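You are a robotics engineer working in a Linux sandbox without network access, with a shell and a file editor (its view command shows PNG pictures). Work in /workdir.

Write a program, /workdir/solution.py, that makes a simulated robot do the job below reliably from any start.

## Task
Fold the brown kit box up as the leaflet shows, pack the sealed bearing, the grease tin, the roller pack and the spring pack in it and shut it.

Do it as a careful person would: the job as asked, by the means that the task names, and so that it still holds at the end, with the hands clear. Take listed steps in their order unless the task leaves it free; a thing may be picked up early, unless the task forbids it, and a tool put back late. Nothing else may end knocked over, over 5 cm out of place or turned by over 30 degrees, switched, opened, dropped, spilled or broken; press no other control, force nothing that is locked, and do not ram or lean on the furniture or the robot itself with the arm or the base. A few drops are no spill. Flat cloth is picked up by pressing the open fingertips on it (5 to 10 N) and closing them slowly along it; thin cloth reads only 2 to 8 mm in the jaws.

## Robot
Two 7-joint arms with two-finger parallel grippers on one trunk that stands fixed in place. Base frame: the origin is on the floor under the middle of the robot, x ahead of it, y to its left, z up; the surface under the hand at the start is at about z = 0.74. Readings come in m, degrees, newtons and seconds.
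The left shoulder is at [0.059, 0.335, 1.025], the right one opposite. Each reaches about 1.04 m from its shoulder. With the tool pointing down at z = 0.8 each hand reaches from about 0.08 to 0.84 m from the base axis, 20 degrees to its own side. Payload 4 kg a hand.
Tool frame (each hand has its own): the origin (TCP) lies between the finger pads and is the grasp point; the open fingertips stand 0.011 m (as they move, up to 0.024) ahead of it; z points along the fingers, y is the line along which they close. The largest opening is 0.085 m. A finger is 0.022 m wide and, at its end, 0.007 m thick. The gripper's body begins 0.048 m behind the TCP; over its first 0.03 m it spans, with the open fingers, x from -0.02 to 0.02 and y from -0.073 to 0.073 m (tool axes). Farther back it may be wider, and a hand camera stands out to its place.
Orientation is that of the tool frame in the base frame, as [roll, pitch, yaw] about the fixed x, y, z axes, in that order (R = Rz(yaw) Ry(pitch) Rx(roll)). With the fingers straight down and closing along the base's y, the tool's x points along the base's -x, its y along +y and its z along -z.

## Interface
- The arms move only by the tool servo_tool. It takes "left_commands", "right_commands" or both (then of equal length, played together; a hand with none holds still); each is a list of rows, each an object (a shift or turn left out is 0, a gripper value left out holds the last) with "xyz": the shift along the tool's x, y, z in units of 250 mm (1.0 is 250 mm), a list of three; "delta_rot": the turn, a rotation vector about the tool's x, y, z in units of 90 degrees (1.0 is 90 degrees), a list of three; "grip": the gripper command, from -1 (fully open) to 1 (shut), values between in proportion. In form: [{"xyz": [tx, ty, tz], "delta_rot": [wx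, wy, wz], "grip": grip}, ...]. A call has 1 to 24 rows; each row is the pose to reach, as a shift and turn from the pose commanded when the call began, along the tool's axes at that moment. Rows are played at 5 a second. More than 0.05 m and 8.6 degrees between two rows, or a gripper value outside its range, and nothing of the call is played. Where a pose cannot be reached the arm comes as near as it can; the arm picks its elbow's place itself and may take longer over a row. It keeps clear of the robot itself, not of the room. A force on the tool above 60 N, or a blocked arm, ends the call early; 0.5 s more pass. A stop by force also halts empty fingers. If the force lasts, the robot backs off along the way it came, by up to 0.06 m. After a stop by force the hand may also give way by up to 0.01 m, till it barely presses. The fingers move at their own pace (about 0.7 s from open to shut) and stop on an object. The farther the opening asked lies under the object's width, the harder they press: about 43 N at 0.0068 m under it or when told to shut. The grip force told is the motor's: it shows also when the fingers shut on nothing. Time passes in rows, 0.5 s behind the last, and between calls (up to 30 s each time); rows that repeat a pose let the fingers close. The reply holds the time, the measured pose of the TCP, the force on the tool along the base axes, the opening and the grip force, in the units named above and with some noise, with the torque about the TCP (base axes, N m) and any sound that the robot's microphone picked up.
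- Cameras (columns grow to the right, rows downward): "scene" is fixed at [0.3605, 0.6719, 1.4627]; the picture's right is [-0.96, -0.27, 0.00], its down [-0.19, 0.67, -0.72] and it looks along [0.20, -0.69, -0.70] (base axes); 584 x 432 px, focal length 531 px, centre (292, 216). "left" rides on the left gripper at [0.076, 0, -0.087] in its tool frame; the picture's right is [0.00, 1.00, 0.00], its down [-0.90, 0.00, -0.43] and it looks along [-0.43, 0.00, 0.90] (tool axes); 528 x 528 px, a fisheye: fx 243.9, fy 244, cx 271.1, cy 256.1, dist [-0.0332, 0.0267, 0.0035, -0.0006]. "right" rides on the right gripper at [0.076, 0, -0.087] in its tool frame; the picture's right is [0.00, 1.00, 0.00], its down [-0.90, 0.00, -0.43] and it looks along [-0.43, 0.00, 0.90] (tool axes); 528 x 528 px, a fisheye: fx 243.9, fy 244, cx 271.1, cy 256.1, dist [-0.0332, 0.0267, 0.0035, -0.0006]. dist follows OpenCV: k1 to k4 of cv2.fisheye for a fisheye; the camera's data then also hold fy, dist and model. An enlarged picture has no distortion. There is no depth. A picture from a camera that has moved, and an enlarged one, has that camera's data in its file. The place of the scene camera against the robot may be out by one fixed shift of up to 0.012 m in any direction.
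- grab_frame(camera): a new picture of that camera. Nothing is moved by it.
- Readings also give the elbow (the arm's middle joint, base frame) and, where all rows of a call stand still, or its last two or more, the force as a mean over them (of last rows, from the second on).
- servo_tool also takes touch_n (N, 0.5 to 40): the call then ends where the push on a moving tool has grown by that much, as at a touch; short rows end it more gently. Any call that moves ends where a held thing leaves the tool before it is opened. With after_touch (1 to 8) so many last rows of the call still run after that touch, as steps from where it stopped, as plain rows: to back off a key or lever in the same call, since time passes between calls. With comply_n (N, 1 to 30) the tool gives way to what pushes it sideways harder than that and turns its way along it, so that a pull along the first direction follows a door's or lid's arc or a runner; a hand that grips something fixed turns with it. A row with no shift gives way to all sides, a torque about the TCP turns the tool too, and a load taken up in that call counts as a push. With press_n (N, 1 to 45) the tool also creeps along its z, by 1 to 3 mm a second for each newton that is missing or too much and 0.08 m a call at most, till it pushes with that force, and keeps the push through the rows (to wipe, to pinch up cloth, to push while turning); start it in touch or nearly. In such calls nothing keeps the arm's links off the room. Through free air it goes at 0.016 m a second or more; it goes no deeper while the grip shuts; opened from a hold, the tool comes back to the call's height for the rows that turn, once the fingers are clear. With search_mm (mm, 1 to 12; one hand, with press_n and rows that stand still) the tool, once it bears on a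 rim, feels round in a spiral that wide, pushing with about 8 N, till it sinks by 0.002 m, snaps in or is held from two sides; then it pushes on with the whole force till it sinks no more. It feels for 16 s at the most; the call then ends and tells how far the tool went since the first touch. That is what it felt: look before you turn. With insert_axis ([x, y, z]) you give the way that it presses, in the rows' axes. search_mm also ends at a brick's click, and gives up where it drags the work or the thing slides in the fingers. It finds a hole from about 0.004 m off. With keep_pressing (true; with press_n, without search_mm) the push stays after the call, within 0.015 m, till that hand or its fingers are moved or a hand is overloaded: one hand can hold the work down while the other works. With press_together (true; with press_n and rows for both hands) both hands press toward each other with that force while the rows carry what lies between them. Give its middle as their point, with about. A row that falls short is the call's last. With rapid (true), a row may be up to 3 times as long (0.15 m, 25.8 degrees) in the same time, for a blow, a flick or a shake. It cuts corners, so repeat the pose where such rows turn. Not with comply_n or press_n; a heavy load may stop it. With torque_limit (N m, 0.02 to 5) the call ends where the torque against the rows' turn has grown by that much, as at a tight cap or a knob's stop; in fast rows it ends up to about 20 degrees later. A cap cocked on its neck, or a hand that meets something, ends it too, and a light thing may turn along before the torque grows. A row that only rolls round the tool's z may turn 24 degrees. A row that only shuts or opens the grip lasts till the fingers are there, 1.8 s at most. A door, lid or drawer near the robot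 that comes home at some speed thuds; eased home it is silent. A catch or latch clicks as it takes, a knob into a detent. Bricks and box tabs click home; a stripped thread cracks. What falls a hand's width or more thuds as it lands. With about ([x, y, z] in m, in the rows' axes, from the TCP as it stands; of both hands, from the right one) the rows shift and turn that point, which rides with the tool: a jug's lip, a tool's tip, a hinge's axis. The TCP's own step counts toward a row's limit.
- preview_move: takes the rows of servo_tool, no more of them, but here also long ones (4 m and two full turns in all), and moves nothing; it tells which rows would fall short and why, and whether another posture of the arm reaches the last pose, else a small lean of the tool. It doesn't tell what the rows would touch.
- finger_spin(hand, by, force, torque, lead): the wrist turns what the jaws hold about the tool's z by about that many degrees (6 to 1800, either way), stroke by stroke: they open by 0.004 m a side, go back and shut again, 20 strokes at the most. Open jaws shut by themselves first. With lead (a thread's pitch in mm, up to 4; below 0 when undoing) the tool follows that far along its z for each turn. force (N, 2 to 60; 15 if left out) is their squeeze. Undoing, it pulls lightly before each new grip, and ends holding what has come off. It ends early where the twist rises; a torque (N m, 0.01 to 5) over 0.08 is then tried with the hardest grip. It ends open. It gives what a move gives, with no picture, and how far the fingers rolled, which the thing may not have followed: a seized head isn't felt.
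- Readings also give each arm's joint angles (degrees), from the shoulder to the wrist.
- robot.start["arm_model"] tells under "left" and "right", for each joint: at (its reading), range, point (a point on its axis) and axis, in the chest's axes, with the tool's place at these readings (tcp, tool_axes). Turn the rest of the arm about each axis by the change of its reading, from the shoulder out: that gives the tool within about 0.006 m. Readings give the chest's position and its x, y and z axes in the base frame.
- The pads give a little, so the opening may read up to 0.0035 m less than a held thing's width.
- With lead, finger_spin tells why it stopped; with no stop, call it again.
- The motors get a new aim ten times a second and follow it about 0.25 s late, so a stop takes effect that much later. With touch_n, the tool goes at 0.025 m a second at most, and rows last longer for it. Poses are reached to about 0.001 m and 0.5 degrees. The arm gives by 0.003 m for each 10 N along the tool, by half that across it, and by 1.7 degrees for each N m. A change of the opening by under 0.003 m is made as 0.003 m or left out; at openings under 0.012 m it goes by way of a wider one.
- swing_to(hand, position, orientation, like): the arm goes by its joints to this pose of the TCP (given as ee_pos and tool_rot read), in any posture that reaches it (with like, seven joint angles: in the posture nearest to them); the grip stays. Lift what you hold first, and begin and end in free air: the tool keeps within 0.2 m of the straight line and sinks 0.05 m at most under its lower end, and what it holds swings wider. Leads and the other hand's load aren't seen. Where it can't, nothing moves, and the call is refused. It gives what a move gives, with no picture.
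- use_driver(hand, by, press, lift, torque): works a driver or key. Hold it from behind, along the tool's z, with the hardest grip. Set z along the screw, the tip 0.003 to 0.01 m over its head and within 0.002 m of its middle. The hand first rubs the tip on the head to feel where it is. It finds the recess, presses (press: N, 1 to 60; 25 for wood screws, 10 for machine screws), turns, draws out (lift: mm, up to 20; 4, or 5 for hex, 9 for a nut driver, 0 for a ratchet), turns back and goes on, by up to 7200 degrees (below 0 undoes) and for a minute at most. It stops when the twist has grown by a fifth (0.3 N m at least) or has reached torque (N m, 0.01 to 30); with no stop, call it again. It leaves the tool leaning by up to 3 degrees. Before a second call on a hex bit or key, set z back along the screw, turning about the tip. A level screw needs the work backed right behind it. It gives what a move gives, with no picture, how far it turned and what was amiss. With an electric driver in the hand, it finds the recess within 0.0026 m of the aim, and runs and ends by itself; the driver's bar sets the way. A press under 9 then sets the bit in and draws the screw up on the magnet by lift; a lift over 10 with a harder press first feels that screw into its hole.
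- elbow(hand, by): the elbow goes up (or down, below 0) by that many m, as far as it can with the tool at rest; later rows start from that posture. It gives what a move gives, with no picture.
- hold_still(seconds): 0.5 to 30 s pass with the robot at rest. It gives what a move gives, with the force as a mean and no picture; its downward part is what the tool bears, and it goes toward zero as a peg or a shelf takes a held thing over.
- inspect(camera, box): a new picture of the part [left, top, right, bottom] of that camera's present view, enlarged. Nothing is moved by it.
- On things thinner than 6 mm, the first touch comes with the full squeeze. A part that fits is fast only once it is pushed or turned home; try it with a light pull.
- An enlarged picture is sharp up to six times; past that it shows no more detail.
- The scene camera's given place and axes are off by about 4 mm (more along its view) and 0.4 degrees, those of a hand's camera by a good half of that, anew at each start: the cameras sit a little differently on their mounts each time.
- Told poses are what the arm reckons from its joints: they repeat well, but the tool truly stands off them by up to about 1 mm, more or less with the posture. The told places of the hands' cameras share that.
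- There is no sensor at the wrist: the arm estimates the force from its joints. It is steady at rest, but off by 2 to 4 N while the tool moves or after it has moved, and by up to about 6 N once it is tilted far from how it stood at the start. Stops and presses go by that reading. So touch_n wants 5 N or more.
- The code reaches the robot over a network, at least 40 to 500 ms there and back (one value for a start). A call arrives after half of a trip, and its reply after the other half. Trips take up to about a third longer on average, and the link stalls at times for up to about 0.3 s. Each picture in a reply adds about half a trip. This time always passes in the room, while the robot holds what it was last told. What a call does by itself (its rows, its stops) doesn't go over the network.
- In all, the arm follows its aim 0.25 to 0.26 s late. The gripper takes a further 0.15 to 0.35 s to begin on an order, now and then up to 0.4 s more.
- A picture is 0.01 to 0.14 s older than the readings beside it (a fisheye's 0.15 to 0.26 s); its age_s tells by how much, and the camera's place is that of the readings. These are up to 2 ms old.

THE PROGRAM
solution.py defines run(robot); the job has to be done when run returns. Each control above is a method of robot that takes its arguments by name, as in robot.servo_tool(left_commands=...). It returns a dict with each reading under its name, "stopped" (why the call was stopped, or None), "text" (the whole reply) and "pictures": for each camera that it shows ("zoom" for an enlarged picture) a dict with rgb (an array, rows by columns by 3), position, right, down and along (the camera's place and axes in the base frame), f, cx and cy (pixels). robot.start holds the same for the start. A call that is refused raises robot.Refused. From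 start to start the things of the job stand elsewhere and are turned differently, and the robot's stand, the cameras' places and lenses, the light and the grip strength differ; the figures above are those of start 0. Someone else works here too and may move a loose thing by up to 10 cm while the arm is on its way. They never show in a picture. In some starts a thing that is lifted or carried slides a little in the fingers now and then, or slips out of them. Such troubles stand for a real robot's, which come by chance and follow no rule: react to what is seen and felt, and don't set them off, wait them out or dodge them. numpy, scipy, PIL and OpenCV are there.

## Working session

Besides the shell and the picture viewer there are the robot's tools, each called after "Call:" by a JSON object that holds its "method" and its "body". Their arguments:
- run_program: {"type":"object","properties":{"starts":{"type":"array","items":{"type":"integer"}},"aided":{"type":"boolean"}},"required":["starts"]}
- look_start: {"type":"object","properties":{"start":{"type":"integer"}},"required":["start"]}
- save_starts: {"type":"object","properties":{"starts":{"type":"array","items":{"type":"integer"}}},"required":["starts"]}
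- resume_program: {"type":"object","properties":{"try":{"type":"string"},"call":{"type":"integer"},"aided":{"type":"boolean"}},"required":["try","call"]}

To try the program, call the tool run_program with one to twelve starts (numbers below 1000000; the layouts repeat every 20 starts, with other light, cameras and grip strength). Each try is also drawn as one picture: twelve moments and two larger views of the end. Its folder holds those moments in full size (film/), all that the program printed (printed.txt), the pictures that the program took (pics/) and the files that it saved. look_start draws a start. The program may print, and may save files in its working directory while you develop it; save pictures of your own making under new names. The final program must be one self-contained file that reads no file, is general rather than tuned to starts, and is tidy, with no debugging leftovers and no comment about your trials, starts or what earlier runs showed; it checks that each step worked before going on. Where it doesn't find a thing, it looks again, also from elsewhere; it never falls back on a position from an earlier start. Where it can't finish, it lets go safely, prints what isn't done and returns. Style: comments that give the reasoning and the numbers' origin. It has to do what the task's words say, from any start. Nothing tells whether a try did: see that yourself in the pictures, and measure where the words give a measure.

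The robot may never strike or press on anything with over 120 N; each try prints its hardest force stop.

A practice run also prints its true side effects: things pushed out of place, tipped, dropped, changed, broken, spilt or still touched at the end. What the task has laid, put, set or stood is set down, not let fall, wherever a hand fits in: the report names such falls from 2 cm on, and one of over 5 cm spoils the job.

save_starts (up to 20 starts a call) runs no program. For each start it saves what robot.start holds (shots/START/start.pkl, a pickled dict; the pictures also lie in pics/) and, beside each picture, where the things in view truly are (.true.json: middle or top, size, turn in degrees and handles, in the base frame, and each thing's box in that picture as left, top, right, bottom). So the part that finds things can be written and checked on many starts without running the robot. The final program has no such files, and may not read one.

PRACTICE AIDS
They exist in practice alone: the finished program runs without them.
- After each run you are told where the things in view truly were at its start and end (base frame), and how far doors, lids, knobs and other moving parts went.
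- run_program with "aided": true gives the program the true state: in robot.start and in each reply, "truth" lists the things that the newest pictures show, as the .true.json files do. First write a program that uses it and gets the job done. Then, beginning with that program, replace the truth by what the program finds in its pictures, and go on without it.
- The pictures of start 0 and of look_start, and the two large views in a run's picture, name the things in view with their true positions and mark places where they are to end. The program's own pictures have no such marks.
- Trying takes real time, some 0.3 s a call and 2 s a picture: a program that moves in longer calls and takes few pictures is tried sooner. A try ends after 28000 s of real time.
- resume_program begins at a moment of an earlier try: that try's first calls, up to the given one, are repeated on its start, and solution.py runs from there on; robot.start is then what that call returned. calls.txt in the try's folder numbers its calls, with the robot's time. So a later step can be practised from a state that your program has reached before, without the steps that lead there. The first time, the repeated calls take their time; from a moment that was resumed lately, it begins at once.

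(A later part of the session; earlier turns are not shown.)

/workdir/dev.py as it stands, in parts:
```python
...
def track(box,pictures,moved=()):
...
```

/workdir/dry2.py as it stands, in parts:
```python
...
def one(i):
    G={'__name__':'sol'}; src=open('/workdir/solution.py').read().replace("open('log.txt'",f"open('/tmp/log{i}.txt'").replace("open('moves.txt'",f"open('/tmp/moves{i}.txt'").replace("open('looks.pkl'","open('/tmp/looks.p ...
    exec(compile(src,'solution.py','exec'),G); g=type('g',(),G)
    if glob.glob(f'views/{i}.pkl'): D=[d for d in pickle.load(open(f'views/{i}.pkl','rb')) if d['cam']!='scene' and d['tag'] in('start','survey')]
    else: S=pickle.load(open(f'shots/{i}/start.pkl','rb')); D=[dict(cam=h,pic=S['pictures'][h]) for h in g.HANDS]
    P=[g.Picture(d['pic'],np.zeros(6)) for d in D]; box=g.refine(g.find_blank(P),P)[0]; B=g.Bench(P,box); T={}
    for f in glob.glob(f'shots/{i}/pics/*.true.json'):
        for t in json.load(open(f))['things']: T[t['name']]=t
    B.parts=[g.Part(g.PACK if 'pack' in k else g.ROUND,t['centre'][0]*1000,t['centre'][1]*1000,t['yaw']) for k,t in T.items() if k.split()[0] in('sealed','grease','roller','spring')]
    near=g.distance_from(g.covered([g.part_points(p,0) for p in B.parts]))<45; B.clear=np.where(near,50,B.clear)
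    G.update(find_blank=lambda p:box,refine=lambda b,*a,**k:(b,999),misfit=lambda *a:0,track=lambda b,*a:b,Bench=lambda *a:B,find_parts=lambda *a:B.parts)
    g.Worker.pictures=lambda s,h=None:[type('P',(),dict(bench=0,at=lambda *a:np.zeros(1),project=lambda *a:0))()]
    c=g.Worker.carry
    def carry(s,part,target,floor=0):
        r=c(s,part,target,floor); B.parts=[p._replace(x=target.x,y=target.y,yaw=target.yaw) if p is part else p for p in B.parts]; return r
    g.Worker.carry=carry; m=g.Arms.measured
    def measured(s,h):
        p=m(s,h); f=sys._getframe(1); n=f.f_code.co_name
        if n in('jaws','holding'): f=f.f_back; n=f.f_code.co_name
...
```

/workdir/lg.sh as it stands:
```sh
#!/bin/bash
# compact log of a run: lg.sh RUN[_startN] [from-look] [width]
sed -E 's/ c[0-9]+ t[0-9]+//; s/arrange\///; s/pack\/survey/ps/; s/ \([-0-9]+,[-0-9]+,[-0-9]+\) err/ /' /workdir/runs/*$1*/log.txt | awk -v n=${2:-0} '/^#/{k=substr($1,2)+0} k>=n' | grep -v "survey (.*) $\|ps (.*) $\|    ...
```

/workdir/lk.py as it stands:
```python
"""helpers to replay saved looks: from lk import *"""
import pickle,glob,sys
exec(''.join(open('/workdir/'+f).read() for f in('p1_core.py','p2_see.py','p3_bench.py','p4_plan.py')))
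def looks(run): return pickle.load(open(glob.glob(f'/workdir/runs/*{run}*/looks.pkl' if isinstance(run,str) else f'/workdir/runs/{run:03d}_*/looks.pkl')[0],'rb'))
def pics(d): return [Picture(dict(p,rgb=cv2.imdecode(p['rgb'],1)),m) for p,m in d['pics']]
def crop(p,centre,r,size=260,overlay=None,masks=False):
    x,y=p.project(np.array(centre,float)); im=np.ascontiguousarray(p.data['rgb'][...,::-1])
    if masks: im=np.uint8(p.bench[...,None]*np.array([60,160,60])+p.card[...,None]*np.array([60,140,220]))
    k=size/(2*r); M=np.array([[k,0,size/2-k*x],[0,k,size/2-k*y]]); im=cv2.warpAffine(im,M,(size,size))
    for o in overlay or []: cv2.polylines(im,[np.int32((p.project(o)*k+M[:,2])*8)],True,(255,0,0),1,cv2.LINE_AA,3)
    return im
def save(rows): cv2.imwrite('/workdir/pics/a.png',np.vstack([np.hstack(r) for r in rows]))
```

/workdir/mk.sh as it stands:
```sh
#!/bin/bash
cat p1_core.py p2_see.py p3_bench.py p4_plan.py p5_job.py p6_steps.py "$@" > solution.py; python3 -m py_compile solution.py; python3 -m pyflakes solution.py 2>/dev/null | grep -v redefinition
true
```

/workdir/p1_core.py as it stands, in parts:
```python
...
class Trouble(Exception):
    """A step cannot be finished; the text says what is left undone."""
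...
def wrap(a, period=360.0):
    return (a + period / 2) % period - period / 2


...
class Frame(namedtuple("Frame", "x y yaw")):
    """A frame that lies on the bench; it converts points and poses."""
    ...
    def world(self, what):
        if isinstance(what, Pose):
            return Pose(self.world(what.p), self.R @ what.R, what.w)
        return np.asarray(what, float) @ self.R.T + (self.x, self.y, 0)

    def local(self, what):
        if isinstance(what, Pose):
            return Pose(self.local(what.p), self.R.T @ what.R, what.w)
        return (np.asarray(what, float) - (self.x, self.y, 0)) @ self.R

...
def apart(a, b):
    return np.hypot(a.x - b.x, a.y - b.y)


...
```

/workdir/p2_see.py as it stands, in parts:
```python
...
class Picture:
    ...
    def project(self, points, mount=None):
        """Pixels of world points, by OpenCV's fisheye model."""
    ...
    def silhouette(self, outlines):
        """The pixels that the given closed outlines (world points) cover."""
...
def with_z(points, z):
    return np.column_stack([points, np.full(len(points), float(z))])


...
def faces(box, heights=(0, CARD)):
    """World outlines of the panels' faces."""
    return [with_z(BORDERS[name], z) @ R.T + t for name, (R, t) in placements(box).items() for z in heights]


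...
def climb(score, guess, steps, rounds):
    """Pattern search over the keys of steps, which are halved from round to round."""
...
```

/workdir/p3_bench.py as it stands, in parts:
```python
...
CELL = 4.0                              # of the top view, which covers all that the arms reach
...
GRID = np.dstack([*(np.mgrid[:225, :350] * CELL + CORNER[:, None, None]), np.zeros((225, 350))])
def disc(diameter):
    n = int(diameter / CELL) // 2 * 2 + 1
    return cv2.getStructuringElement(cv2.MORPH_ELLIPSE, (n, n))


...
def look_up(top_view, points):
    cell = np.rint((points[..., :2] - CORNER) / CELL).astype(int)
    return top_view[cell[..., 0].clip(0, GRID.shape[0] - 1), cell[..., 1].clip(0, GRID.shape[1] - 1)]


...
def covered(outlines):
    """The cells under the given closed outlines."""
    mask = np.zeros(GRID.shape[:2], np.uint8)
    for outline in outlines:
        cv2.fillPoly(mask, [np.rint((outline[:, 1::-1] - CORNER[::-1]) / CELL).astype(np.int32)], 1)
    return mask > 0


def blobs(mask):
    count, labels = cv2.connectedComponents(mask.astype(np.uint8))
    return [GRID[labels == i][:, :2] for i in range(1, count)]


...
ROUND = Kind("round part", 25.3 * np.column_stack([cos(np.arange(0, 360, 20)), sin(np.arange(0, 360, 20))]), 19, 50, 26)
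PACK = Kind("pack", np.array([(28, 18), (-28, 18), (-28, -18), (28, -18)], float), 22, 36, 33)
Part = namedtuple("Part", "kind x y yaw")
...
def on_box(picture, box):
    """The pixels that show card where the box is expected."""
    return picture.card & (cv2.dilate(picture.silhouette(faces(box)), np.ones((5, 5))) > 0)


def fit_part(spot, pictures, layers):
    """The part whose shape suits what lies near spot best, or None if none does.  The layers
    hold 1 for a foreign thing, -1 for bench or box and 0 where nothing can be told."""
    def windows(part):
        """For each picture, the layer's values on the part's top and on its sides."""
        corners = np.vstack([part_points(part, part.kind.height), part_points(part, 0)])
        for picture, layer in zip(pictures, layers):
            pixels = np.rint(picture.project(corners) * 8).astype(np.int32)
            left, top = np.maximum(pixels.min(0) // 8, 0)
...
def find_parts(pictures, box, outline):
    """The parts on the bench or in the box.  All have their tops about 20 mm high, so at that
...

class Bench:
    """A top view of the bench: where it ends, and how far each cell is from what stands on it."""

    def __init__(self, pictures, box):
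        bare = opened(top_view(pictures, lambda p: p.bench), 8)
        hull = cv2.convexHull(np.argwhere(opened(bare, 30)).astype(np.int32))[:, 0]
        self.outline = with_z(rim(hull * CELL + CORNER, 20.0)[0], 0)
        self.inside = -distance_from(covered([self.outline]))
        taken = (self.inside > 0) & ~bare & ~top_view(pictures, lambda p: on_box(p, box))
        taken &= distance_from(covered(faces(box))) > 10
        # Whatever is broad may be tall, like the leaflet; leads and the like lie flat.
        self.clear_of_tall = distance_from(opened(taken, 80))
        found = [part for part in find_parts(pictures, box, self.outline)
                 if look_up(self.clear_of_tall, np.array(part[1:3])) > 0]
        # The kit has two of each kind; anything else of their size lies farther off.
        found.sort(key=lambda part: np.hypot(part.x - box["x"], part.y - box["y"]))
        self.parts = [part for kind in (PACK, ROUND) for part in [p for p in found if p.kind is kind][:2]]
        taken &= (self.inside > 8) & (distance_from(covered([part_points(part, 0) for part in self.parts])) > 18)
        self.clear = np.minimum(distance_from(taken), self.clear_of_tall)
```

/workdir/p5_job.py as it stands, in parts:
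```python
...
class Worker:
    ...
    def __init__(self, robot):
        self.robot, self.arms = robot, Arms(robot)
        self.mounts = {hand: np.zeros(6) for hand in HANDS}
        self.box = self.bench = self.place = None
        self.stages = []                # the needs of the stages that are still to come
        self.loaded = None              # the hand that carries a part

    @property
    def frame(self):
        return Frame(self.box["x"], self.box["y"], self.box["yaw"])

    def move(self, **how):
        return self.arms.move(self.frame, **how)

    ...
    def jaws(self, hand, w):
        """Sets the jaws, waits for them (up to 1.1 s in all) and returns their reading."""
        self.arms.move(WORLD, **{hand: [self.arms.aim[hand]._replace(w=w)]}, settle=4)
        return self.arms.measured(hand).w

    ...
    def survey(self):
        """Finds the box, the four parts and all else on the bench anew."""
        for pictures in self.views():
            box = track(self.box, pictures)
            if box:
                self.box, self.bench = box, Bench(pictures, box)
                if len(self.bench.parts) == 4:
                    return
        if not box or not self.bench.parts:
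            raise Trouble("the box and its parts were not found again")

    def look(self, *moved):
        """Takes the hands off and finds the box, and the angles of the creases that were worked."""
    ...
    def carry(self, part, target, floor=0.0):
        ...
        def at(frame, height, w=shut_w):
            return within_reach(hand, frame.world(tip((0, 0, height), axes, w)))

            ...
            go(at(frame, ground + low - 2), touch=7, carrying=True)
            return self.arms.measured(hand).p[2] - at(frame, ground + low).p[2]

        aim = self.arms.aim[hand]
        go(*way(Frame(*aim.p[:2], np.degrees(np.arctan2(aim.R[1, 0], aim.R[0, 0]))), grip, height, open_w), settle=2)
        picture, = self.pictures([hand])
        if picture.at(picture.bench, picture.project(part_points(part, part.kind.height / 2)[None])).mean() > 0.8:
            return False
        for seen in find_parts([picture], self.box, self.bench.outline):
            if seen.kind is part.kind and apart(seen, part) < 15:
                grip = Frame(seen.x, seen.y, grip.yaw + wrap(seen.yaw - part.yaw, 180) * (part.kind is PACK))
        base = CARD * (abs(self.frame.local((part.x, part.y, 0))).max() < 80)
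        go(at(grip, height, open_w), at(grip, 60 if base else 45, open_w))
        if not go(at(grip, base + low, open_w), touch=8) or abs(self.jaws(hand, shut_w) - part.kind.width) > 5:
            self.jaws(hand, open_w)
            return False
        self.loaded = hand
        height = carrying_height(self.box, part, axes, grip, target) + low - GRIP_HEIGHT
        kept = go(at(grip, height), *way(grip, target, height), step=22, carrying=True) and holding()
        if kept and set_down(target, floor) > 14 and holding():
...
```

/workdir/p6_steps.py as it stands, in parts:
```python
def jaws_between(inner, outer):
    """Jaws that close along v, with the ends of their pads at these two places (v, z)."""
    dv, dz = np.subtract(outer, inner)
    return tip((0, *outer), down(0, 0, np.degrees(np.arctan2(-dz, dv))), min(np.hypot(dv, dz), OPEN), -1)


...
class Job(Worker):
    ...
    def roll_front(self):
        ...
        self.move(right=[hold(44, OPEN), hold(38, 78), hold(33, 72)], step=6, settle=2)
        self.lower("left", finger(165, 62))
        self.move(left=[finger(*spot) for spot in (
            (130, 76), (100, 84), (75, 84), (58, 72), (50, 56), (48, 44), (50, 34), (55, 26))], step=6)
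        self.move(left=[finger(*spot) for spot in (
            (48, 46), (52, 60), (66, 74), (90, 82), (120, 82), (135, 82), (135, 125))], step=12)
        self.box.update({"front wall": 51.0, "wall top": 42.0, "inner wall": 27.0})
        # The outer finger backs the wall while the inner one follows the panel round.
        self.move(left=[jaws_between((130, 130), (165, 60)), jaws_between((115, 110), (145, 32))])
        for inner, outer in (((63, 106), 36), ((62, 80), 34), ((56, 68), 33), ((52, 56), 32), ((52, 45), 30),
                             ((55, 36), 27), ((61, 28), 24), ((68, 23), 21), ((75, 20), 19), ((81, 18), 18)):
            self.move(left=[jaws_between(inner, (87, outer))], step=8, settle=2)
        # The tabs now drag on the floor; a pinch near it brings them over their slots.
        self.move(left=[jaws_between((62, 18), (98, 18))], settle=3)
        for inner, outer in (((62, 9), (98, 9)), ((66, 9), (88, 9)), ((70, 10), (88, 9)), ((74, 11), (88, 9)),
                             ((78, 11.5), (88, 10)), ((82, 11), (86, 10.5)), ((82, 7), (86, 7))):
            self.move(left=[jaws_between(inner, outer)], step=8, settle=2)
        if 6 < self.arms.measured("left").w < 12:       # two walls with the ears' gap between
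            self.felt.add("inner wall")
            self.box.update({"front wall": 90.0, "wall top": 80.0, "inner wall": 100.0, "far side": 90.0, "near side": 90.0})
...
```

View /workdir/pics/a.png

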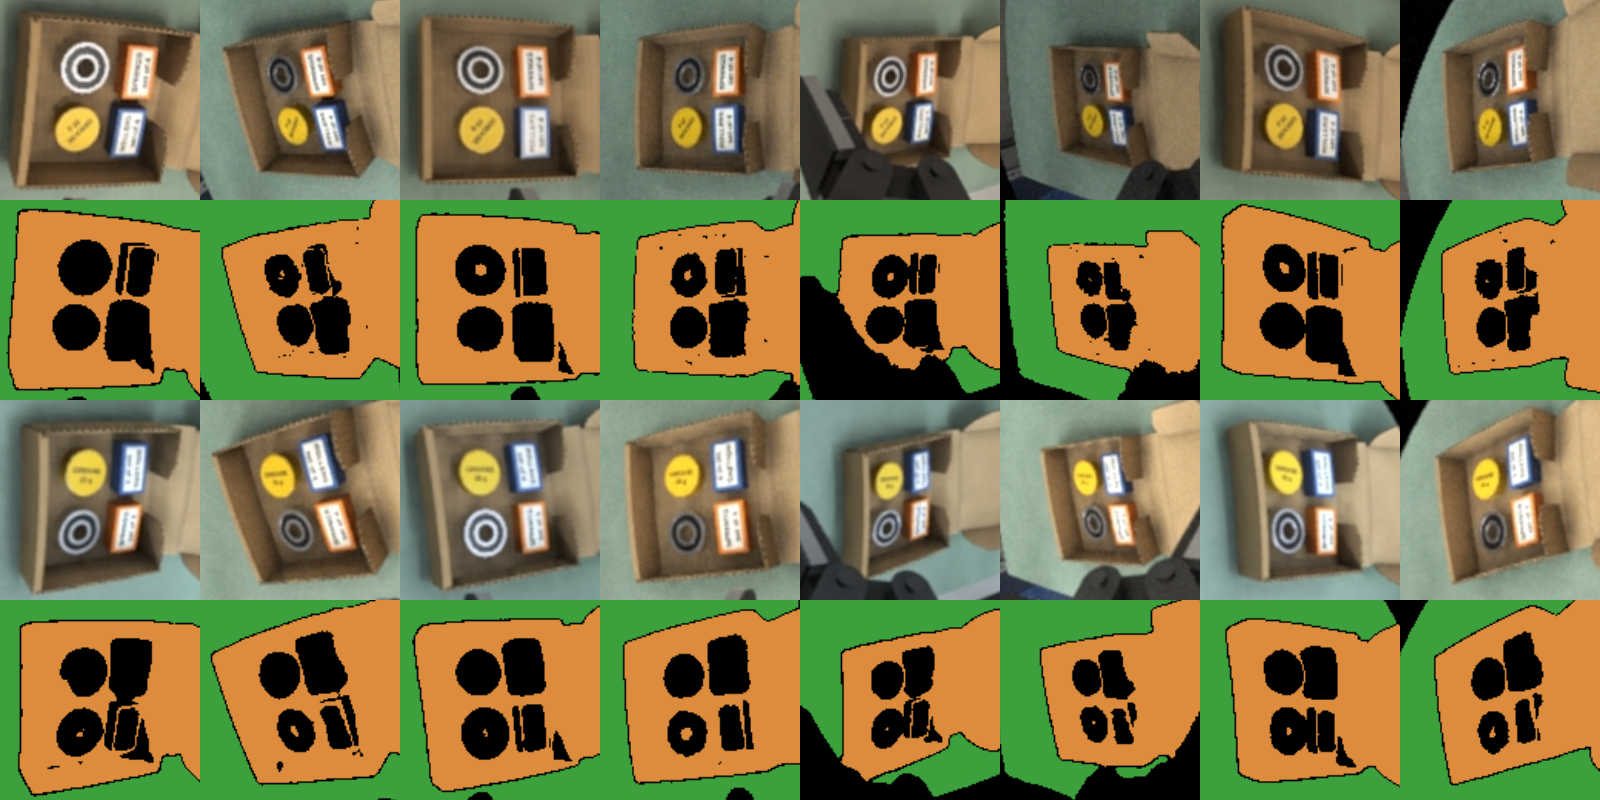

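```bash
cd /workdir; python3 - <<'E'
s=open('p3_bench.py').read()
a=s.index('def fit_part('); b=s.index('class Bench:')
s=s[:a]+'''class PartFinder:
    """Finds parts on the bench or in the box.  For each picture it keeps a layer that holds 1 for
    a foreign thing, -1 for bench or box and 0 where nothing can be told."""

    def __init__(self, pictures, box, outline):
        self.pictures, self.outline, self.layers, self.parts = pictures, outline, [], []
        raised = [face for face in faces(box) if face[:, 2].max() > 15]
        for picture in pictures:
            # The orange pack is redder than card, but for a thin line where it blurs into its label.
            bare = picture.bench | (on_box(picture, box) & (picture.red < 0.43))
            bare = cv2.morphologyEx(bare.astype(np.uint8), cv2.MORPH_OPEN, np.ones((3, 3))) > 0
            layer = np.where(bare, -1, 1) * picture.silhouette([outline])
            if raised:                  # card that stands up may hide a part
                layer[bare & (picture.silhouette(raised) > 0)] = 0
            self.layers.append((layer * picture.open_view).astype(np.float32))

    def windows(self, part, scale=1.0):
        """For each picture, the layer round the part, and a mask: 2 on its top, 1 on its sides."""
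        frame, outline = Frame(*part[1:]), part.kind.outline * scale
        corners = frame.world(np.vstack([with_z(outline, part.kind.height), with_z(outline, 0)]))
        for picture, layer in zip(self.pictures, self.layers):
            pixels = np.rint(picture.project(corners) * 8).astype(np.int32)
            left, top = np.maximum(pixels.min(0) // 8, 0)
            right, bottom = np.maximum(pixels.max(0) // 8 + 2, 0)
            window, pixels = layer[top:bottom, left:right], pixels - (8 * left, 8 * top)
            if window.size:
                mask = cv2.fillConvexPoly(np.zeros(window.shape, np.uint8), cv2.convexHull(pixels), 1, shift=3)
                yield window, cv2.fillConvexPoly(mask, pixels[:len(outline)], 2, shift=3)

    def score(self, part):
        # Polished sides mirror the bench, so a side that looks bare does not count against.
        return sum(window[mask == 2].sum() + (window[mask == 1] > 0).sum() for window, mask in self.windows(part))

    def fit(self, guess):
        steps = dict(x=4, y=4, **({"yaw": 12} if guess.kind is PACK else {}))
        return Part(**climb(lambda trial: self.score(Part(**trial)), guess._asdict(), steps, 4))

    def fills(self, part):
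        """Whether something covers the part's top, but for the bearing's bore."""
        top = np.concatenate([[]] + [window[mask == 2] for window, mask in self.windows(part)])
        return top.sum() > max(100, 0.55 * abs(top).sum(), 0.3 * len(top))

    def stands_alone(self, part):
        own, more = (np.concatenate([[]] + [window[mask > 0] for window, mask in self.windows(part, scale)]) > 0
                     for scale in (1, 1.5))
        return more.sum() - own.sum() < 0.4 * (len(more) - len(own))

    def accept(self, part):
        """Notes the part and takes it out of the layers, where it would hide its neighbours' shape."""
        self.parts.append(part)
        for window, mask in self.windows(part, 1.08):
            window[(mask > 0) & (window > 0)] = 0

    def confirm(self, expected):
        """Accepts the parts that still lie where they are expected."""
        for guess in expected:
            part = self.fit(guess)
            if apart(part, guess) < 8 and self.fills(part):
                self.accept(part)
        return self.parts

    def search(self):
        """Adds all other parts.  Their tops are about 20 mm high, so at that height they show
        in the same place from every side; leads are too thin to fill 36 mm."""
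        votes = np.array([p.at(layer, p.project(GRID + 20 * Z)) for p, layer in zip(self.pictures, self.layers)])
        solid = (votes.max(0) > 0.5) & (votes.min(0) > -0.5)
        filled = cv2.filter2D(solid.astype(np.float32), -1, disc(36) / disc(36).sum())
        for cells in blobs((filled > 0.6) & covered([self.outline])):
            # Parts that lie close together make one blob, so they are taken off it one by one.
            while 0 < len(cells) * CELL ** 2 < 12000:
                spot = cells[np.argmax(look_up(cv2.blur(filled, (5, 5)), cells))]
                guesses = [Part(ROUND, *spot, 0)] + [Part(PACK, *spot, yaw) for yaw in range(0, 180, 45)]
                part = max(map(self.fit, guesses), key=self.score)
                if self.fills(part) and self.stands_alone(part) and all(apart(part, other) > 30 for other in self.parts):
                    self.accept(part)
                cells = cells[np.linalg.norm(cells - spot, axis=1) > 42]
        return self.parts


'''+s[b:]
s=s.replace("def __init__(self, pictures, box):\n        bare","def __init__(self, pictures, box, expected):\n        bare")
s=s.replace('''        found = [part for part in find_parts(pictures, box, self.outline)
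                 if look_up(self.clear_of_tall, np.array(part[1:3])) > 0]
''','''        finder = PartFinder(pictures, box, self.outline)
        finder.confirm(expected)
        found = [part for part in finder.search() if look_up(self.clear_of_tall, np.array(part[1:3])) > 0]
''')
open('p3_bench.py','w').write(s)

s=open('p5_job.py').read()
s=s.replace("Bench(pictures, box)","Bench(pictures, box, self.parts)")
s=s.replace('''                if len(self.bench.parts) == 4:
                    return
''','''                if len(self.bench.parts) == 4:
                    break
''').replace('''            raise Trouble("the box and its parts were not found again")
''','''            raise Trouble("the box and its parts were not found again")
        self.parts = self.bench.parts
''')
s=s.replace('''        self.loaded = None              # the hand''','''        self.parts = []                 # where they were last seen or put
        self.loaded = None              # the hand''')
s=s.replace('''        for seen in find_parts([picture], self.box, self.bench.outline):
            if seen.kind is part.kind and apart(seen, part) < 15:
                grip = Frame(seen.x, seen.y, grip.yaw + wrap(seen.yaw - part.yaw, 180) * (part.kind is PACK))
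''','''        for seen in PartFinder([picture], self.box, self.bench.outline).confirm([part]):
            grip = Frame(seen.x, seen.y, grip.yaw + seen.yaw - part.yaw)
''')
s=s.replace('''        self.loaded = None
        self.jaws(hand, part.kind.width + 9)
''','''        self.loaded = None
        self.jaws(hand, part.kind.width + 9)
        if kept:
            self.parts = [Part(part.kind, *target) if other is part else other for other in self.parts]
''')
open('p5_job.py','w').write(s)

s=open('p6_steps.py').read()
old=s[s.index("        self.move(left=[jaws_between((130, 130), (165, 60))"):s.index("            self.move(left=[jaws_between(inner, (87, outer))]")]
new='''        self.move(left=[jaws_between((105, 125), (155, 75)), jaws_between((70, 90), (122, 32))])
        self.move(left=[jaws_between((55, 90), (103, 35)), jaws_between((44, 84), (87, 36))], step=8, settle=1)
        for inner, outer in (((50, 73), 34), ((54, 66), 33), ((52, 56), 32), ((52, 45), 30), ((55, 36), 27),
                             ((61, 28), 24), ((68, 23), 21), ((75, 20), 19), ((81, 18), 18)):
'''
s=s.replace(old,new)
open('p6_steps.py','w').write(s)
E
sed -i 's/g.Bench(P,box)/g.Bench(P,box,[])/; s/,find_parts=lambda \*a:B.parts)/,PartFinder=lambda *a:type("F",(),dict(confirm=lambda s,e:e))())/' dry2.py; sed -i 's/Bench(P,box)/Bench(P,box,[])/' t_plan.py t_map.py
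./mk.sh dev.py
cat > t_parts.py <<'E'
from lk import *
import time,re
for r in sys.argv[1:]:
    D=looks(r); o=[]; prev=[]
    for k,d in enumerate(D):
        if 'survey' not in d['where'] or len(d['pics'])!=4: continue
        P=pics(d); b=track(d['box'],P); B=Bench(P,b,[]); F=Frame(b['x'],b['y'],b['yaw'])
        ex=[Part(kd,*F.world((u,v,0))[:2],F.yaw) for kd,u,v in [(PACK, 34, -38), (PACK, -34, -38), (ROUND, 33, 22), (ROUND, -33, 22)]] if 'pack' in d['where'] else []
        B2=Bench(P,b,ex); n=len(PartFinder(P,b,B.outline).confirm(ex))
        o.append(f'#{k}:{len(B.parts)}/{len(B2.parts)}({n})')
    print(r,*o,[(p.kind.name[0],*F.local((p.x,p.y,0))[:2].round().astype(int).tolist()) for p in B2.parts])
E
python3 t_parts.py 061_start9 061_start2 055_ 054_
```

```text
061_start9 #0:4/4(0) #1:4/4(0) #5:4/4(0) #18:4/4(0) #24:3/3(0) #25:4/4(1) #26:3/4(2) #30:3/4(3) #34:3/4(4) [('p', 33, -40), ('p', -35, -40), ('r', 32, 20), ('r', -33, 21)]
061_start2 #0:2/2(0) #4:2/2(0) #17:2/2(0) #23:2/2(0) #24:3/3(1) #25:3/3(2) #26:3/3(3) #30:4/4(4) [('p', 34, -37), ('p', -36, -36), ('r', 33, 22), ('r', -36, 25)]
055_ #0:4/4(0) #1:4/4(0) #6:4/4(0) #19:4/4(0) #25:4/4(0) #26:4/4(1) #27:4/4(2) #29:4/4(3) #30:4/4(4) [('p', 33, -36), ('p', -34, -38), ('r', 33, 25), ('r', -33, 24)]
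054_ #0:4/4(0) #1:4/4(0) #6:4/4(0) #21:4/4(0) #28:3/3(0) #32:3/3(1) #36:4/4(2) #37:4/4(3) #38:4/4(4) [('p', -34, -38), ('p', 37, -36), ('r', 34, 25), ('r', -36, 24)]
```

Call:
{"method": "run_program", "body": {"starts": [17,7,9], "aided": true}}

```text
start 17: the program ran to its end; ended at 1020 s after 517 calls; force stops 0; side effects: none; picture: runs/062_start17/film.png
truly, at the start (base frame, m): brown kit box middle [0.631, -0.03, 0.741], turned -167.0 degrees; sealed bearing middle [0.85, 0.191, 0.749], turned 72.0 degrees; brown kit box inside top [0.631, -0.032, 0.743], turned -167.0 degrees; grease tin middle [0.558, 0.323, 0.75], turned -114.0 degrees; roller pack middle [0.49, -0.393, 0.751], turned -32.0 degrees; spring pack middle [0.686, -0.403, 0.751], turned -96.0 degrees; brown kit box right back ear middle [0.552, -0.161, 0.741], turned to 0.0 degrees (shut 90.0, open 0.0); brown kit box right lid wing middle [0.586, -0.266, 0.741], turned to 0.0 degrees (shut 90.0, open 0.0); brown kit box right side middle [0.527, -0.053, 0.741], turned to 0.0 degrees (shut 90.0, open 0.0); brown kit box lid middle [0.679, -0.242, 0.741], turned to 0.0 degrees (shut 90.0, open 0.0); brown kit box right front ear middle [0.503, 0.056, 0.741], turned to -0.0 degrees (shut 90.0, open 0.0); brown kit box back wall middle [0.656, -0.138, 0.741], turned to -0.0 degrees (shut 90.0, open 0.0); yellow plug middle [0.469, -0.452, 0.747], turned -90.0 degrees; brown kit box inner wall middle [0.594, 0.133, 0.741], turned to 0.0 degrees (shut 90.0, open 0.0); brown kit box wall top middle [0.6, 0.106, 0.741], turned to -0.0 degrees (shut 90.0, open 0.0); brown kit box lid flap middle [0.702, -0.341, 0.741], turned to 0.0 degrees (shut 90.0, open 0.0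)
truly, at the end (base frame, m): brown kit box inside top [0.545, 0.033, 0.743], turned 180.0 degrees; brown kit box wall top middle [0.546, 0.118, 0.791], turned to 87.4 degrees (shut 90.0, open 0.0); brown kit box right front ear middle [0.493, 0.118, 0.766], turned to 89.6 degrees (shut 90.0, open 0.0); brown kit box lid flap middle [0.545, 0.11, 0.77], turned to 87.0 degrees (shut 90.0, open 0.0); brown kit box front wall middle [0.546, 0.121, 0.766], turned to 89.4 degrees (shut 90.0, open 0.0); brown kit box inner wall middle [0.545, 0.114, 0.767], turned to 91.8 degrees (shut 90.0, open 0.0); brown kit box lid middle [0.545, 0.027, 0.79], turned to 92.7 degrees (shut 90.0, open 0.0); brown kit box right lid wing middle [0.467, 0.031, 0.771], turned to 87.7 degrees (shut 90.0, open 0.0); brown kit box right side middle [0.463, 0.035, 0.766], turned to 89.2 degrees (shut 90.0, open 0.0); brown kit box back wall middle [0.544, -0.053, 0.766], turned to 87.5 degrees (shut 90.0, open 0.0); brown kit box left lid wing middle [0.623, 0.03, 0.771], turned to 87.7 degrees (shut 90.0, open 0.0); brown kit box left side middle [0.627, 0.034, 0.766], turned to 89.2 degrees (shut 90.0, open 0.0); yellow plug middle [0.469, -0.452, 0.747], turned -90.0 degrees; yellow plug middle [0.469, -0.498, 0.747], turned -90.0 degrees; yellow lead middle [0.622, -0.452, 0.743]
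truly, parts that move: brown kit box right back ear turns from 90 (shut) to 0 (open) degrees: 0 at the start, -0.1 to 172 on the way, 89.6 at the end; brown kit box right lid wing turns from 90 (shut) to 0 (open) degrees: 0 at the start, 0 to 102.5 on the way, 87.7 at the end; brown kit box right side turns from 90 (shut) to 0 (open) degrees: 0 at the start, 0 to 133.7 on the way, 89.2 at the end; brown kit box lid turns from 90 (shut) to 0 (open) degrees: 0 at the start, -1.3 to 92.7 on the way, 92.7 at the end; brown kit box right front ear turns from 90 (shut) to 0 (open) degrees: -0 at the start, -0 to 169.4 on the way, 89.6 at the end; brown kit box back wall turns from 90 (shut) to 0 (open) degrees: -0 at the start, -0 to 90.8 on the way, 87.5 at the end; brown kit box inner wall turns from 90 (shut) to 0 (open) degrees: 0 at the start, 0 to 108.2 on the way, 91.8 at the end; brown kit box wall top turns from 90 (shut) to 0 (open) degrees: -0 at the start, -0 to 98.5 on the way, 87.4 at the end
The box is folded, packed and shut.

start 7: the program ran to its end; ended at 841 s after 424 calls; force stops 0; side effects: none; picture: runs/062_start7/film.png
truly, at the start (base frame, m): brown kit box middle [0.458, 0.094, 0.741], turned 153.0 degrees; sealed bearing middle [0.368, 0.309, 0.749], turned 176.0 degrees; brown kit box inside top [0.458, 0.092, 0.743], turned 153.0 degrees; grease tin middle [0.668, 0.3, 0.75], turned 169.0 degrees; roller pack middle [0.361, -0.284, 0.751], turned 72.0 degrees; spring pack middle [0.516, -0.277, 0.751], turned -130.0 degrees; brown kit box left back ear middle [0.503, -0.053, 0.741], turned to 0.0 degrees (shut 90.0, open 0.0); brown kit box left lid wing middle [0.445, -0.146, 0.741], turned to 0.0 degrees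 (shut 90.0, open 0.0); brown kit box inner wall middle [0.533, 0.243, 0.741], turned to 0.0 degrees (shut 90.0, open 0.0); brown kit box wall top middle [0.521, 0.218, 0.741], turned to -0.0 degrees (shut 90.0, open 0.0); brown kit box left side middle [0.553, 0.046, 0.741], turned to -0.0 degrees (shut 90.0, open 0.0); brown kit box front wall middle [0.508, 0.193, 0.741], turned to -0.0 degrees (shut 90.0, open 0.0); brown kit box back wall middle [0.408, -0.005, 0.741], turned to -0.0 degrees (shut 90.0, open 0.0); brown kit box lid middle [0.361, -0.1, 0.741], turned to -0.0 degrees (shut 90.0, open 0.0); brown kit box right front ear middle [0.414, 0.242, 0.741], turned to -0.0 degrees (shut 90.0, open 0.0); box leaflet middle [0.798, -0.013, 0.873], turned -105.0 degrees
truly, at the end (base frame, m): brown kit box middle [0.498, 0.113, 0.742], turned 170.0 degrees; sealed bearing middle [0.368, 0.309, 0.749], turned 176.0 degrees; brown kit box inside top [0.498, 0.111, 0.743], turned 170.0 degrees; grease tin middle [0.668, 0.3, 0.75], turned 169.0 degrees; roller pack middle [0.361, -0.284, 0.751], turned 72.0 degrees; spring pack middle [0.524, -0.344, 0.751], turned -132.0 degrees; brown kit box wall top middle [0.512, 0.195, 0.791], turned to 86.9 degrees (shut 90.0, open 0.0); brown kit box front wall middle [0.513, 0.198, 0.766], turned to 89.4 degrees (shut 90.0, open 0.0); brown kit box inner wall middle [0.512, 0.191, 0.767], turned to 92.3 degrees (shut 90.0, open 0.0); brown kit box right side middle [0.417, 0.127, 0.766], turned to 89.1 degrees (shut 90.0, open 0.0); brown kit box left side middle [0.579, 0.099, 0.766], turned to 89.1 degrees (shut 90.0, open 0.0); brown kit box right lid wing middle [0.366, -0.088, 0.742], turned to 0.1 degrees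 (shut 90.0, open 0.0); brown kit box right back ear middle [0.43, 0.04, 0.766], turned to 89.0 degrees (shut 90.0, open 0.0); brown kit box lid middle [0.462, -0.101, 0.741], turned to 0.0 degrees (shut 90.0, open 0.0); brown kit box left back ear middle [0.538, 0.021, 0.766], turned to 87.8 degrees (shut 90.0, open 0.0); brown kit box back wall middle [0.479, 0.003, 0.741], turned to -0.0 degrees (shut 90.0, open 0.0)
truly, parts that move: brown kit box left back ear turns from 90 (shut) to 0 (open) degrees: 0 at the start, -0.2 to 169.2 on the way, 87.8 at the end; brown kit box left lid wing turns from 90 (shut) to 0 (open) degrees: 0 at the start, 0 to 0.1 on the way, 0.1 at the end; brown kit box inner wall turns from 90 (shut) to 0 (open) degrees: 0 at the start, 0 to 108.6 on the way, 92.3 at the end; brown kit box wall top turns from 90 (shut) to 0 (open) degrees: -0 at the start, -0 to 98.8 on the way, 86.9 at the end; brown kit box left side turns from 90 (shut) to 0 (open) degrees: -0 at the start, -0 to 134 on the way, 89.1 at the end; brown kit box front wall turns from 90 (shut) to 0 (open) degrees: -0 at the start, -0 to 97.8 on the way, 89.4 at the end; brown kit box back wall turns from 90 (shut) to 0 (open) degrees: -0 at the start, -0.2 to 0.3 on the way, -0 at the end; brown kit box lid turns from 90 (shut) to 0 (open) degrees: -0 at the start, -0.8 to 0.1 on the way, 0 at the end
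Not done: the back wall is not raised

start 9: the program ran to its end; ended at 1182 s after 497 calls; force stops 1, the hardest at 63 N; side effects: none; picture: runs/062_start9/film.png
truly, at the start (base frame, m): brown kit box middle [0.439, 0.063, 0.741], turned 149.0 degrees; sealed bearing middle [0.48, 0.36, 0.749], turned 136.0 degrees; brown kit box inside top [0.438, 0.062, 0.743], turned 149.0 degrees; grease tin middle [0.704, 0.237, 0.75], turned 138.0 degrees; roller pack middle [0.33, -0.337, 0.751], turned -32.0 degrees; spring pack middle [0.518, -0.227, 0.751], turned -83.0 degrees; brown kit box wall top middle [0.511, 0.182, 0.741], turned to -0.0 degrees (shut 90.0, open 0.0); brown kit box inner wall middle [0.526, 0.206, 0.741], turned to 0.0 degrees (shut 90.0, open 0.0); brown kit box front wall middle [0.497, 0.158, 0.741], turned to -0.0 degrees (shut 90.0, open 0.0); brown kit box right front ear middle [0.407, 0.215, 0.741], turned to -0.0 degrees (shut 90.0, open 0.0); brown kit box left front ear middle [0.588, 0.104, 0.741], turned to -0.0 degrees (shut 90.0, open 0.0); brown kit box left back ear middle [0.471, -0.086, 0.741], turned to 0.0 degrees (shut 90.0, open 0.0); brown kit box left lid wing middle [0.405, -0.175, 0.741], turned to 0.0 degrees (shut 90.0, open 0.0); brown kit box right side middle [0.348, 0.119, 0.741], turned to 0.0 degrees (shut 90.0, open 0.0); brown kit box left side middle [0.529, 0.008, 0.741], turned to -0.0 degrees (shut 90.0, open 0.0); brown kit box back wall middle [0.381, -0.031, 0.741], turned to -0.0 degrees (shut 90.0, open 0.0)
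truly, at the end (base frame, m): brown kit box middle [0.439, 0.077, 0.741], turned -179.0 degrees; brown kit box lid flap middle [0.438, 0.151, 0.81], turned to 88.7 degrees (shut 90.0, open 0.0); brown kit box lid middle [0.439, 0.067, 0.81], turned to 80.2 degrees (shut 90.0, open 0.0); brown kit box wall top middle [0.438, 0.161, 0.79], turned to 94.2 degrees (shut 90.0, open 0.0); brown kit box right lid wing middle [0.361, 0.074, 0.792], turned to 87.6 degrees (shut 90.0, open 0.0); brown kit box left lid wing middle [0.517, 0.075, 0.792], turned to 87.6 degrees (shut 90.0, open 0.0); brown kit box front wall middle [0.438, 0.164, 0.766], turned to 89.4 degrees (shut 90.0, open 0.0); brown kit box back wall middle [0.44, -0.011, 0.766], turned to 86.1 degrees (shut 90.0, open 0.0); brown kit box right side middle [0.357, 0.077, 0.766], turned to 89.6 degrees (shut 90.0, open 0.0); brown kit box left side middle [0.521, 0.078, 0.766], turned to 89.6 degrees (shut 90.0, open 0.0); box leaflet middle [0.731, -0.091, 0.873], turned -89.0 degrees; yellow lead middle [0.472, -0.402, 0.743]
truly, parts that move: brown kit box wall top turns from 90 (shut) to 0 (open) degrees: -0 at the start, -0 to 98.7 on the way, 94.2 at the end; brown kit box inner wall turns from 90 (shut) to 0 (open) degrees: 0 at the start, 0 to 109 on the way, 84.9 at the end; brown kit box front wall turns from 90 (shut) to 0 (open) degrees: -0 at the start, -0 to 96.8 on the way, 89.4 at the end; brown kit box right front ear turns from 90 (shut) to 0 (open) degrees: -0 at the start, -0.4 to 170.4 on the way, 89.6 at the end; brown kit box left front ear turns from 90 (shut) to 0 (open) degrees: -0 at the start, -0.1 to 170.2 on the way, 89.6 at the end; brown kit box left back ear turns from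 90 (shut) to 0 (open) degrees: 0 at the start, -0.1 to 172 on the way, 89.3 at the end; brown kit box left lid wing turns from 90 (shut) to 0 (open) degrees: 0 at the start, 0 to 97 on the way, 87.6 at the end; brown kit box right side turns from 90 (shut) to 0 (open) degrees: 0 at the start, 0 to 134.3 on the way, 89.6 at the end
Not done: a move was stopped: stopped in row 8 (left hand): the force on the tool passed its limit at 63 N (the readings are from after the stop); the commanded pose is now the measured one
```

```bash
cd /workdir; ./lg.sh 062_start7 17 90 | cut -c1-1200; grep -m12 "hold_wall\|raise_lid" runs/062_start7/moves.txt | cut -c1-150; echo; ./lg.sh 062_start9 29 90; grep "tuck_flap\|press_lid\|back_up" runs/062_start9/moves.txt | sed 's/ q\[[^]]*\]//g' | cut -c1-130 | head -16
```

```text
#17 (-0.1,-0.0,-0.1) Nb=98/92 |#18 (0.0,0.3,-0.1) Fb=99 |#19 (-0.0,-0.6,-0.1) F=5/-0 T=0/10 I=6/2 |#20 (0.0,-0.7,-0.1) F=50/49 T=16/13 I=-4/3 |#21 (-0.3,-0.3,-0.3) F=90/90 T=80/79 I=100/100 Ns=90/89 | seat_tabs:1318 heard: click, click|#22 (0.0,-0.0,-0.4) T=90/91 I=90/88 |#23 survey (0.3,0.5,-0.3) Fs=90/89 | place [500. 117. -9.] cost 64 [('p', 360, -285), ('p', 522, -344), ('r', 368, 310), ('|#24 (0.1,0.2,-0.4) | pinch_ear:1229 right hand out of reach, approached as far as the arm can: row 2 (row 2| pinch_ear:1231 right hand out of reach, approached as far as the arm can: row 3 (row 3|#25 (-0.7,-0.7,-0.5) B=1 L=-1/0 Nb=90/89 | pinch_ear:1232 right hand out of reach, approached as far as the arm can: row 1 (row 1|#26 (-0.3,0.2,-0.5) B=0 L=-0/0 |#27 (-0.6,-0.8,-0.4) B=0 L=-0/0 | pinch_ear:1231 right hand out of reach, approached as far as the arm can: row 4 (row 4| pinch_ear:1232 right hand out of reach, approached as far as the arm can: row 2 (row 2|#28 (-0.2,-0.4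,-0.2) T=90/87 I=90/92 B=1 L=-1/0 |
c317 hold_wall:1334 l p[ 15  83 120] lag[-0.3  0.2 -0.3] F[-1 -1  0] w40.0 q[-144,-52,-132,72,-32,86,21] r p[ -39 -160  130] lag[ 0.7 -0.   0.3] F[0 1
c318 hold_wall:1335 l p[15 83 65] lag[-0.2  0.2  0.1] F[ 0 -1  0] w40.0 q[-144,-56,-133,75,-35,80,23] 
c319 hold_wall:1336 l p[15 83 21] lag[ 0.  -0.2 -0.6] F[ 0 -1  0] w40.0 q[-145,-59,-135,77,-37,75,24] 
c320 hold_wall:1337 l p[15 83 23] lag[0.2 0.3 0.7] F[0 1 1] w9.5 q[-145,-59,-135,77,-37,76,24] 
c321 hold_wall:1338 l p[14 83 23] lag[-1.  -0.1  0.7] F[-2  0  4] w9.5 q[-145,-59,-135,77,-37,75,24] 
c332 raise_lid:1346 r p[  18 -301  175] lag[ 17.6 -50.9  45.1] F[1 1 1] w0.0 q[-118,-43,-103,97,-44,76,-31] 
c333 raise_lid:1352 l p[15 86 23] lag[-0.4 -0.8  0.3] F[-1  0  1] w9.5 q[-151,-58,-138,78,-41,77,31] r p[  19 -416  155] lag[ 18.7 -50.9  44.6] F[1 3 
c334 raise_lid:1354 r p[  18 -361   59] lag[ 18.1 -51.2  45.1] F[0 0 2] w0.0 q[-168,-58,-123,117,-78,93,81] 
c335 raise_lid:1355 l p[15 83 23] lag[ 0.5 -0.2  0.7] F[-2 -2  2] w9.5 q[-145,-59,-135,77,-37,75,23] r p[  18 -358   85] lag[ 18.  -50.4  45.3] F[1 1 
c337 raise_lid:1356 r p[  18 -122  270] lag[ 18.1 -50.1  44.6] F[2 1 0] w0.0 q[-115,-42,-101,81,-61,90,2] 
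c338 raise_lid:1357 r p[  18 -416  130] lag[ 17.9 -50.8  45.3] F[0 2 3] w0.0 q[-158,-44,-110,113,-63,87,66] 
c344 hold_wall:1334 l p[ 15  83 120] lag[-0.2  0.2 -0.5] F[-1  2  1] w40.5 q[-144,-52,-133,72,-32,86,21] r p[ -40 -160  130] lag[0.5 0.1 0.2] F[0 0 2]

 carry r [704. 238. 0.] -> [407. 95. 1.] True|#31 (-0.0,-0.6,0.5) |#32 (0.3,0.1,0.4) B=41 L=19/19 |#33 (-0.3,-1.1,0.7) B=87 L=63/64 P=56/53 Fw=90/87 Nw=85/87 |#34 (-0.2,-0.8,0.5) B=79 L=70/64 P=47/54 Nb=90/92 |#35 (-0.2,-0.4,0.5) B=79 L=71/66 P=51/57 |#36 (-0.5,-0.4,0.3) B=88 L=78/78 P=70/92 |
c458 back_up:1471 l p[  0  63 189] lag[0.3 0.  0.4] F[0 0 1] w85.0 r p[   0 -125  170] lag[-0.5 -0.1 -0. ] F[-3  0  1] w0.0 
c459 back_up:1472 r p[   1 -121   70] lag[ 0.6 -0.5 -0.2] F[-2  0  0] w0.0 
c460 back_up:1473 r p[   0 -110   36] lag[ 0.4 -0.2 -0.1] F[-5  1  0] w0.0 
c461 back_up:1474 r p[  0 -96  36] lag[ 0.4 -0.9  0.3] F[-3  0  0] w0.0 
c462 tuck_flap:1485 l p[  0  38 136] lag[ 0.2 -0.2 -0.2] F[1 0 2] w85.0 
c463 tuck_flap:1486 l p[ 1 32 69] lag[0.8 0.4 4.7] F[-1  3  9] w85.0 
c464 tuck_flap:1488 l p[ 0 44 74] lag[-0.1  0.2  0.5] F[-1 -1  2] w85.0 r p[   1 -115   36] lag[ 0.8 -0.4  0.3] F[-4  2  1] w0.0 
c469 back_up:1471 l p[  1  55 198] lag[ 0.6 -0.2  0.4] F[-1 -1  2] w85.0 r p[   1 -125  171] lag[ 1.3 -0.3  0.8] F[-4  1 -2] w0.0 
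c470 back_up:1472 r p[   0 -120   70] lag[-0.1  0.1 -0.3] F[-3  1  1] w0.0 
c471 back_up:1473 r p[   0 -110   36] lag[-0.  -0.1  0.1] F[-2  1 -1] w0.0 
c472 back_up:1474 r p[  1 -97  36] lag[ 0.9 -2.   0.1] F[-5 -2  0] w0.0 
c473 tuck_flap:1485 l p[  0  38 141] lag[ 0.5 -0.5 -0.1] F[ 0 -2  3] w85.0 
c474 tuck_flap:1486 l p[ 0 32 65] lag[0.4 0.  0.3] F[0 0 3] w85.0 
c475 tuck_flap:1488 l p[ 0 44 74] lag[ 0.2 -0.2  0.9] F[-1  0  2] w85.0 r p[   0 -115   36] lag[ 0.3 -0.2  0.2] F[-4  1 -1] w0.0 
c480 back_up:1471 l p[  0  63 188] lag[-0.   0.   0.1] F[0 0 2] w85.0 r p[   0 -125  166] lag[ 0.1 -0.1  0.1] F[-5  0  0] w0.0 
c481 back_up:1472 r p[   1 -120   70] lag[ 0.6 -0.4 -0.1] F[-2  1 -1] w0.0 
```

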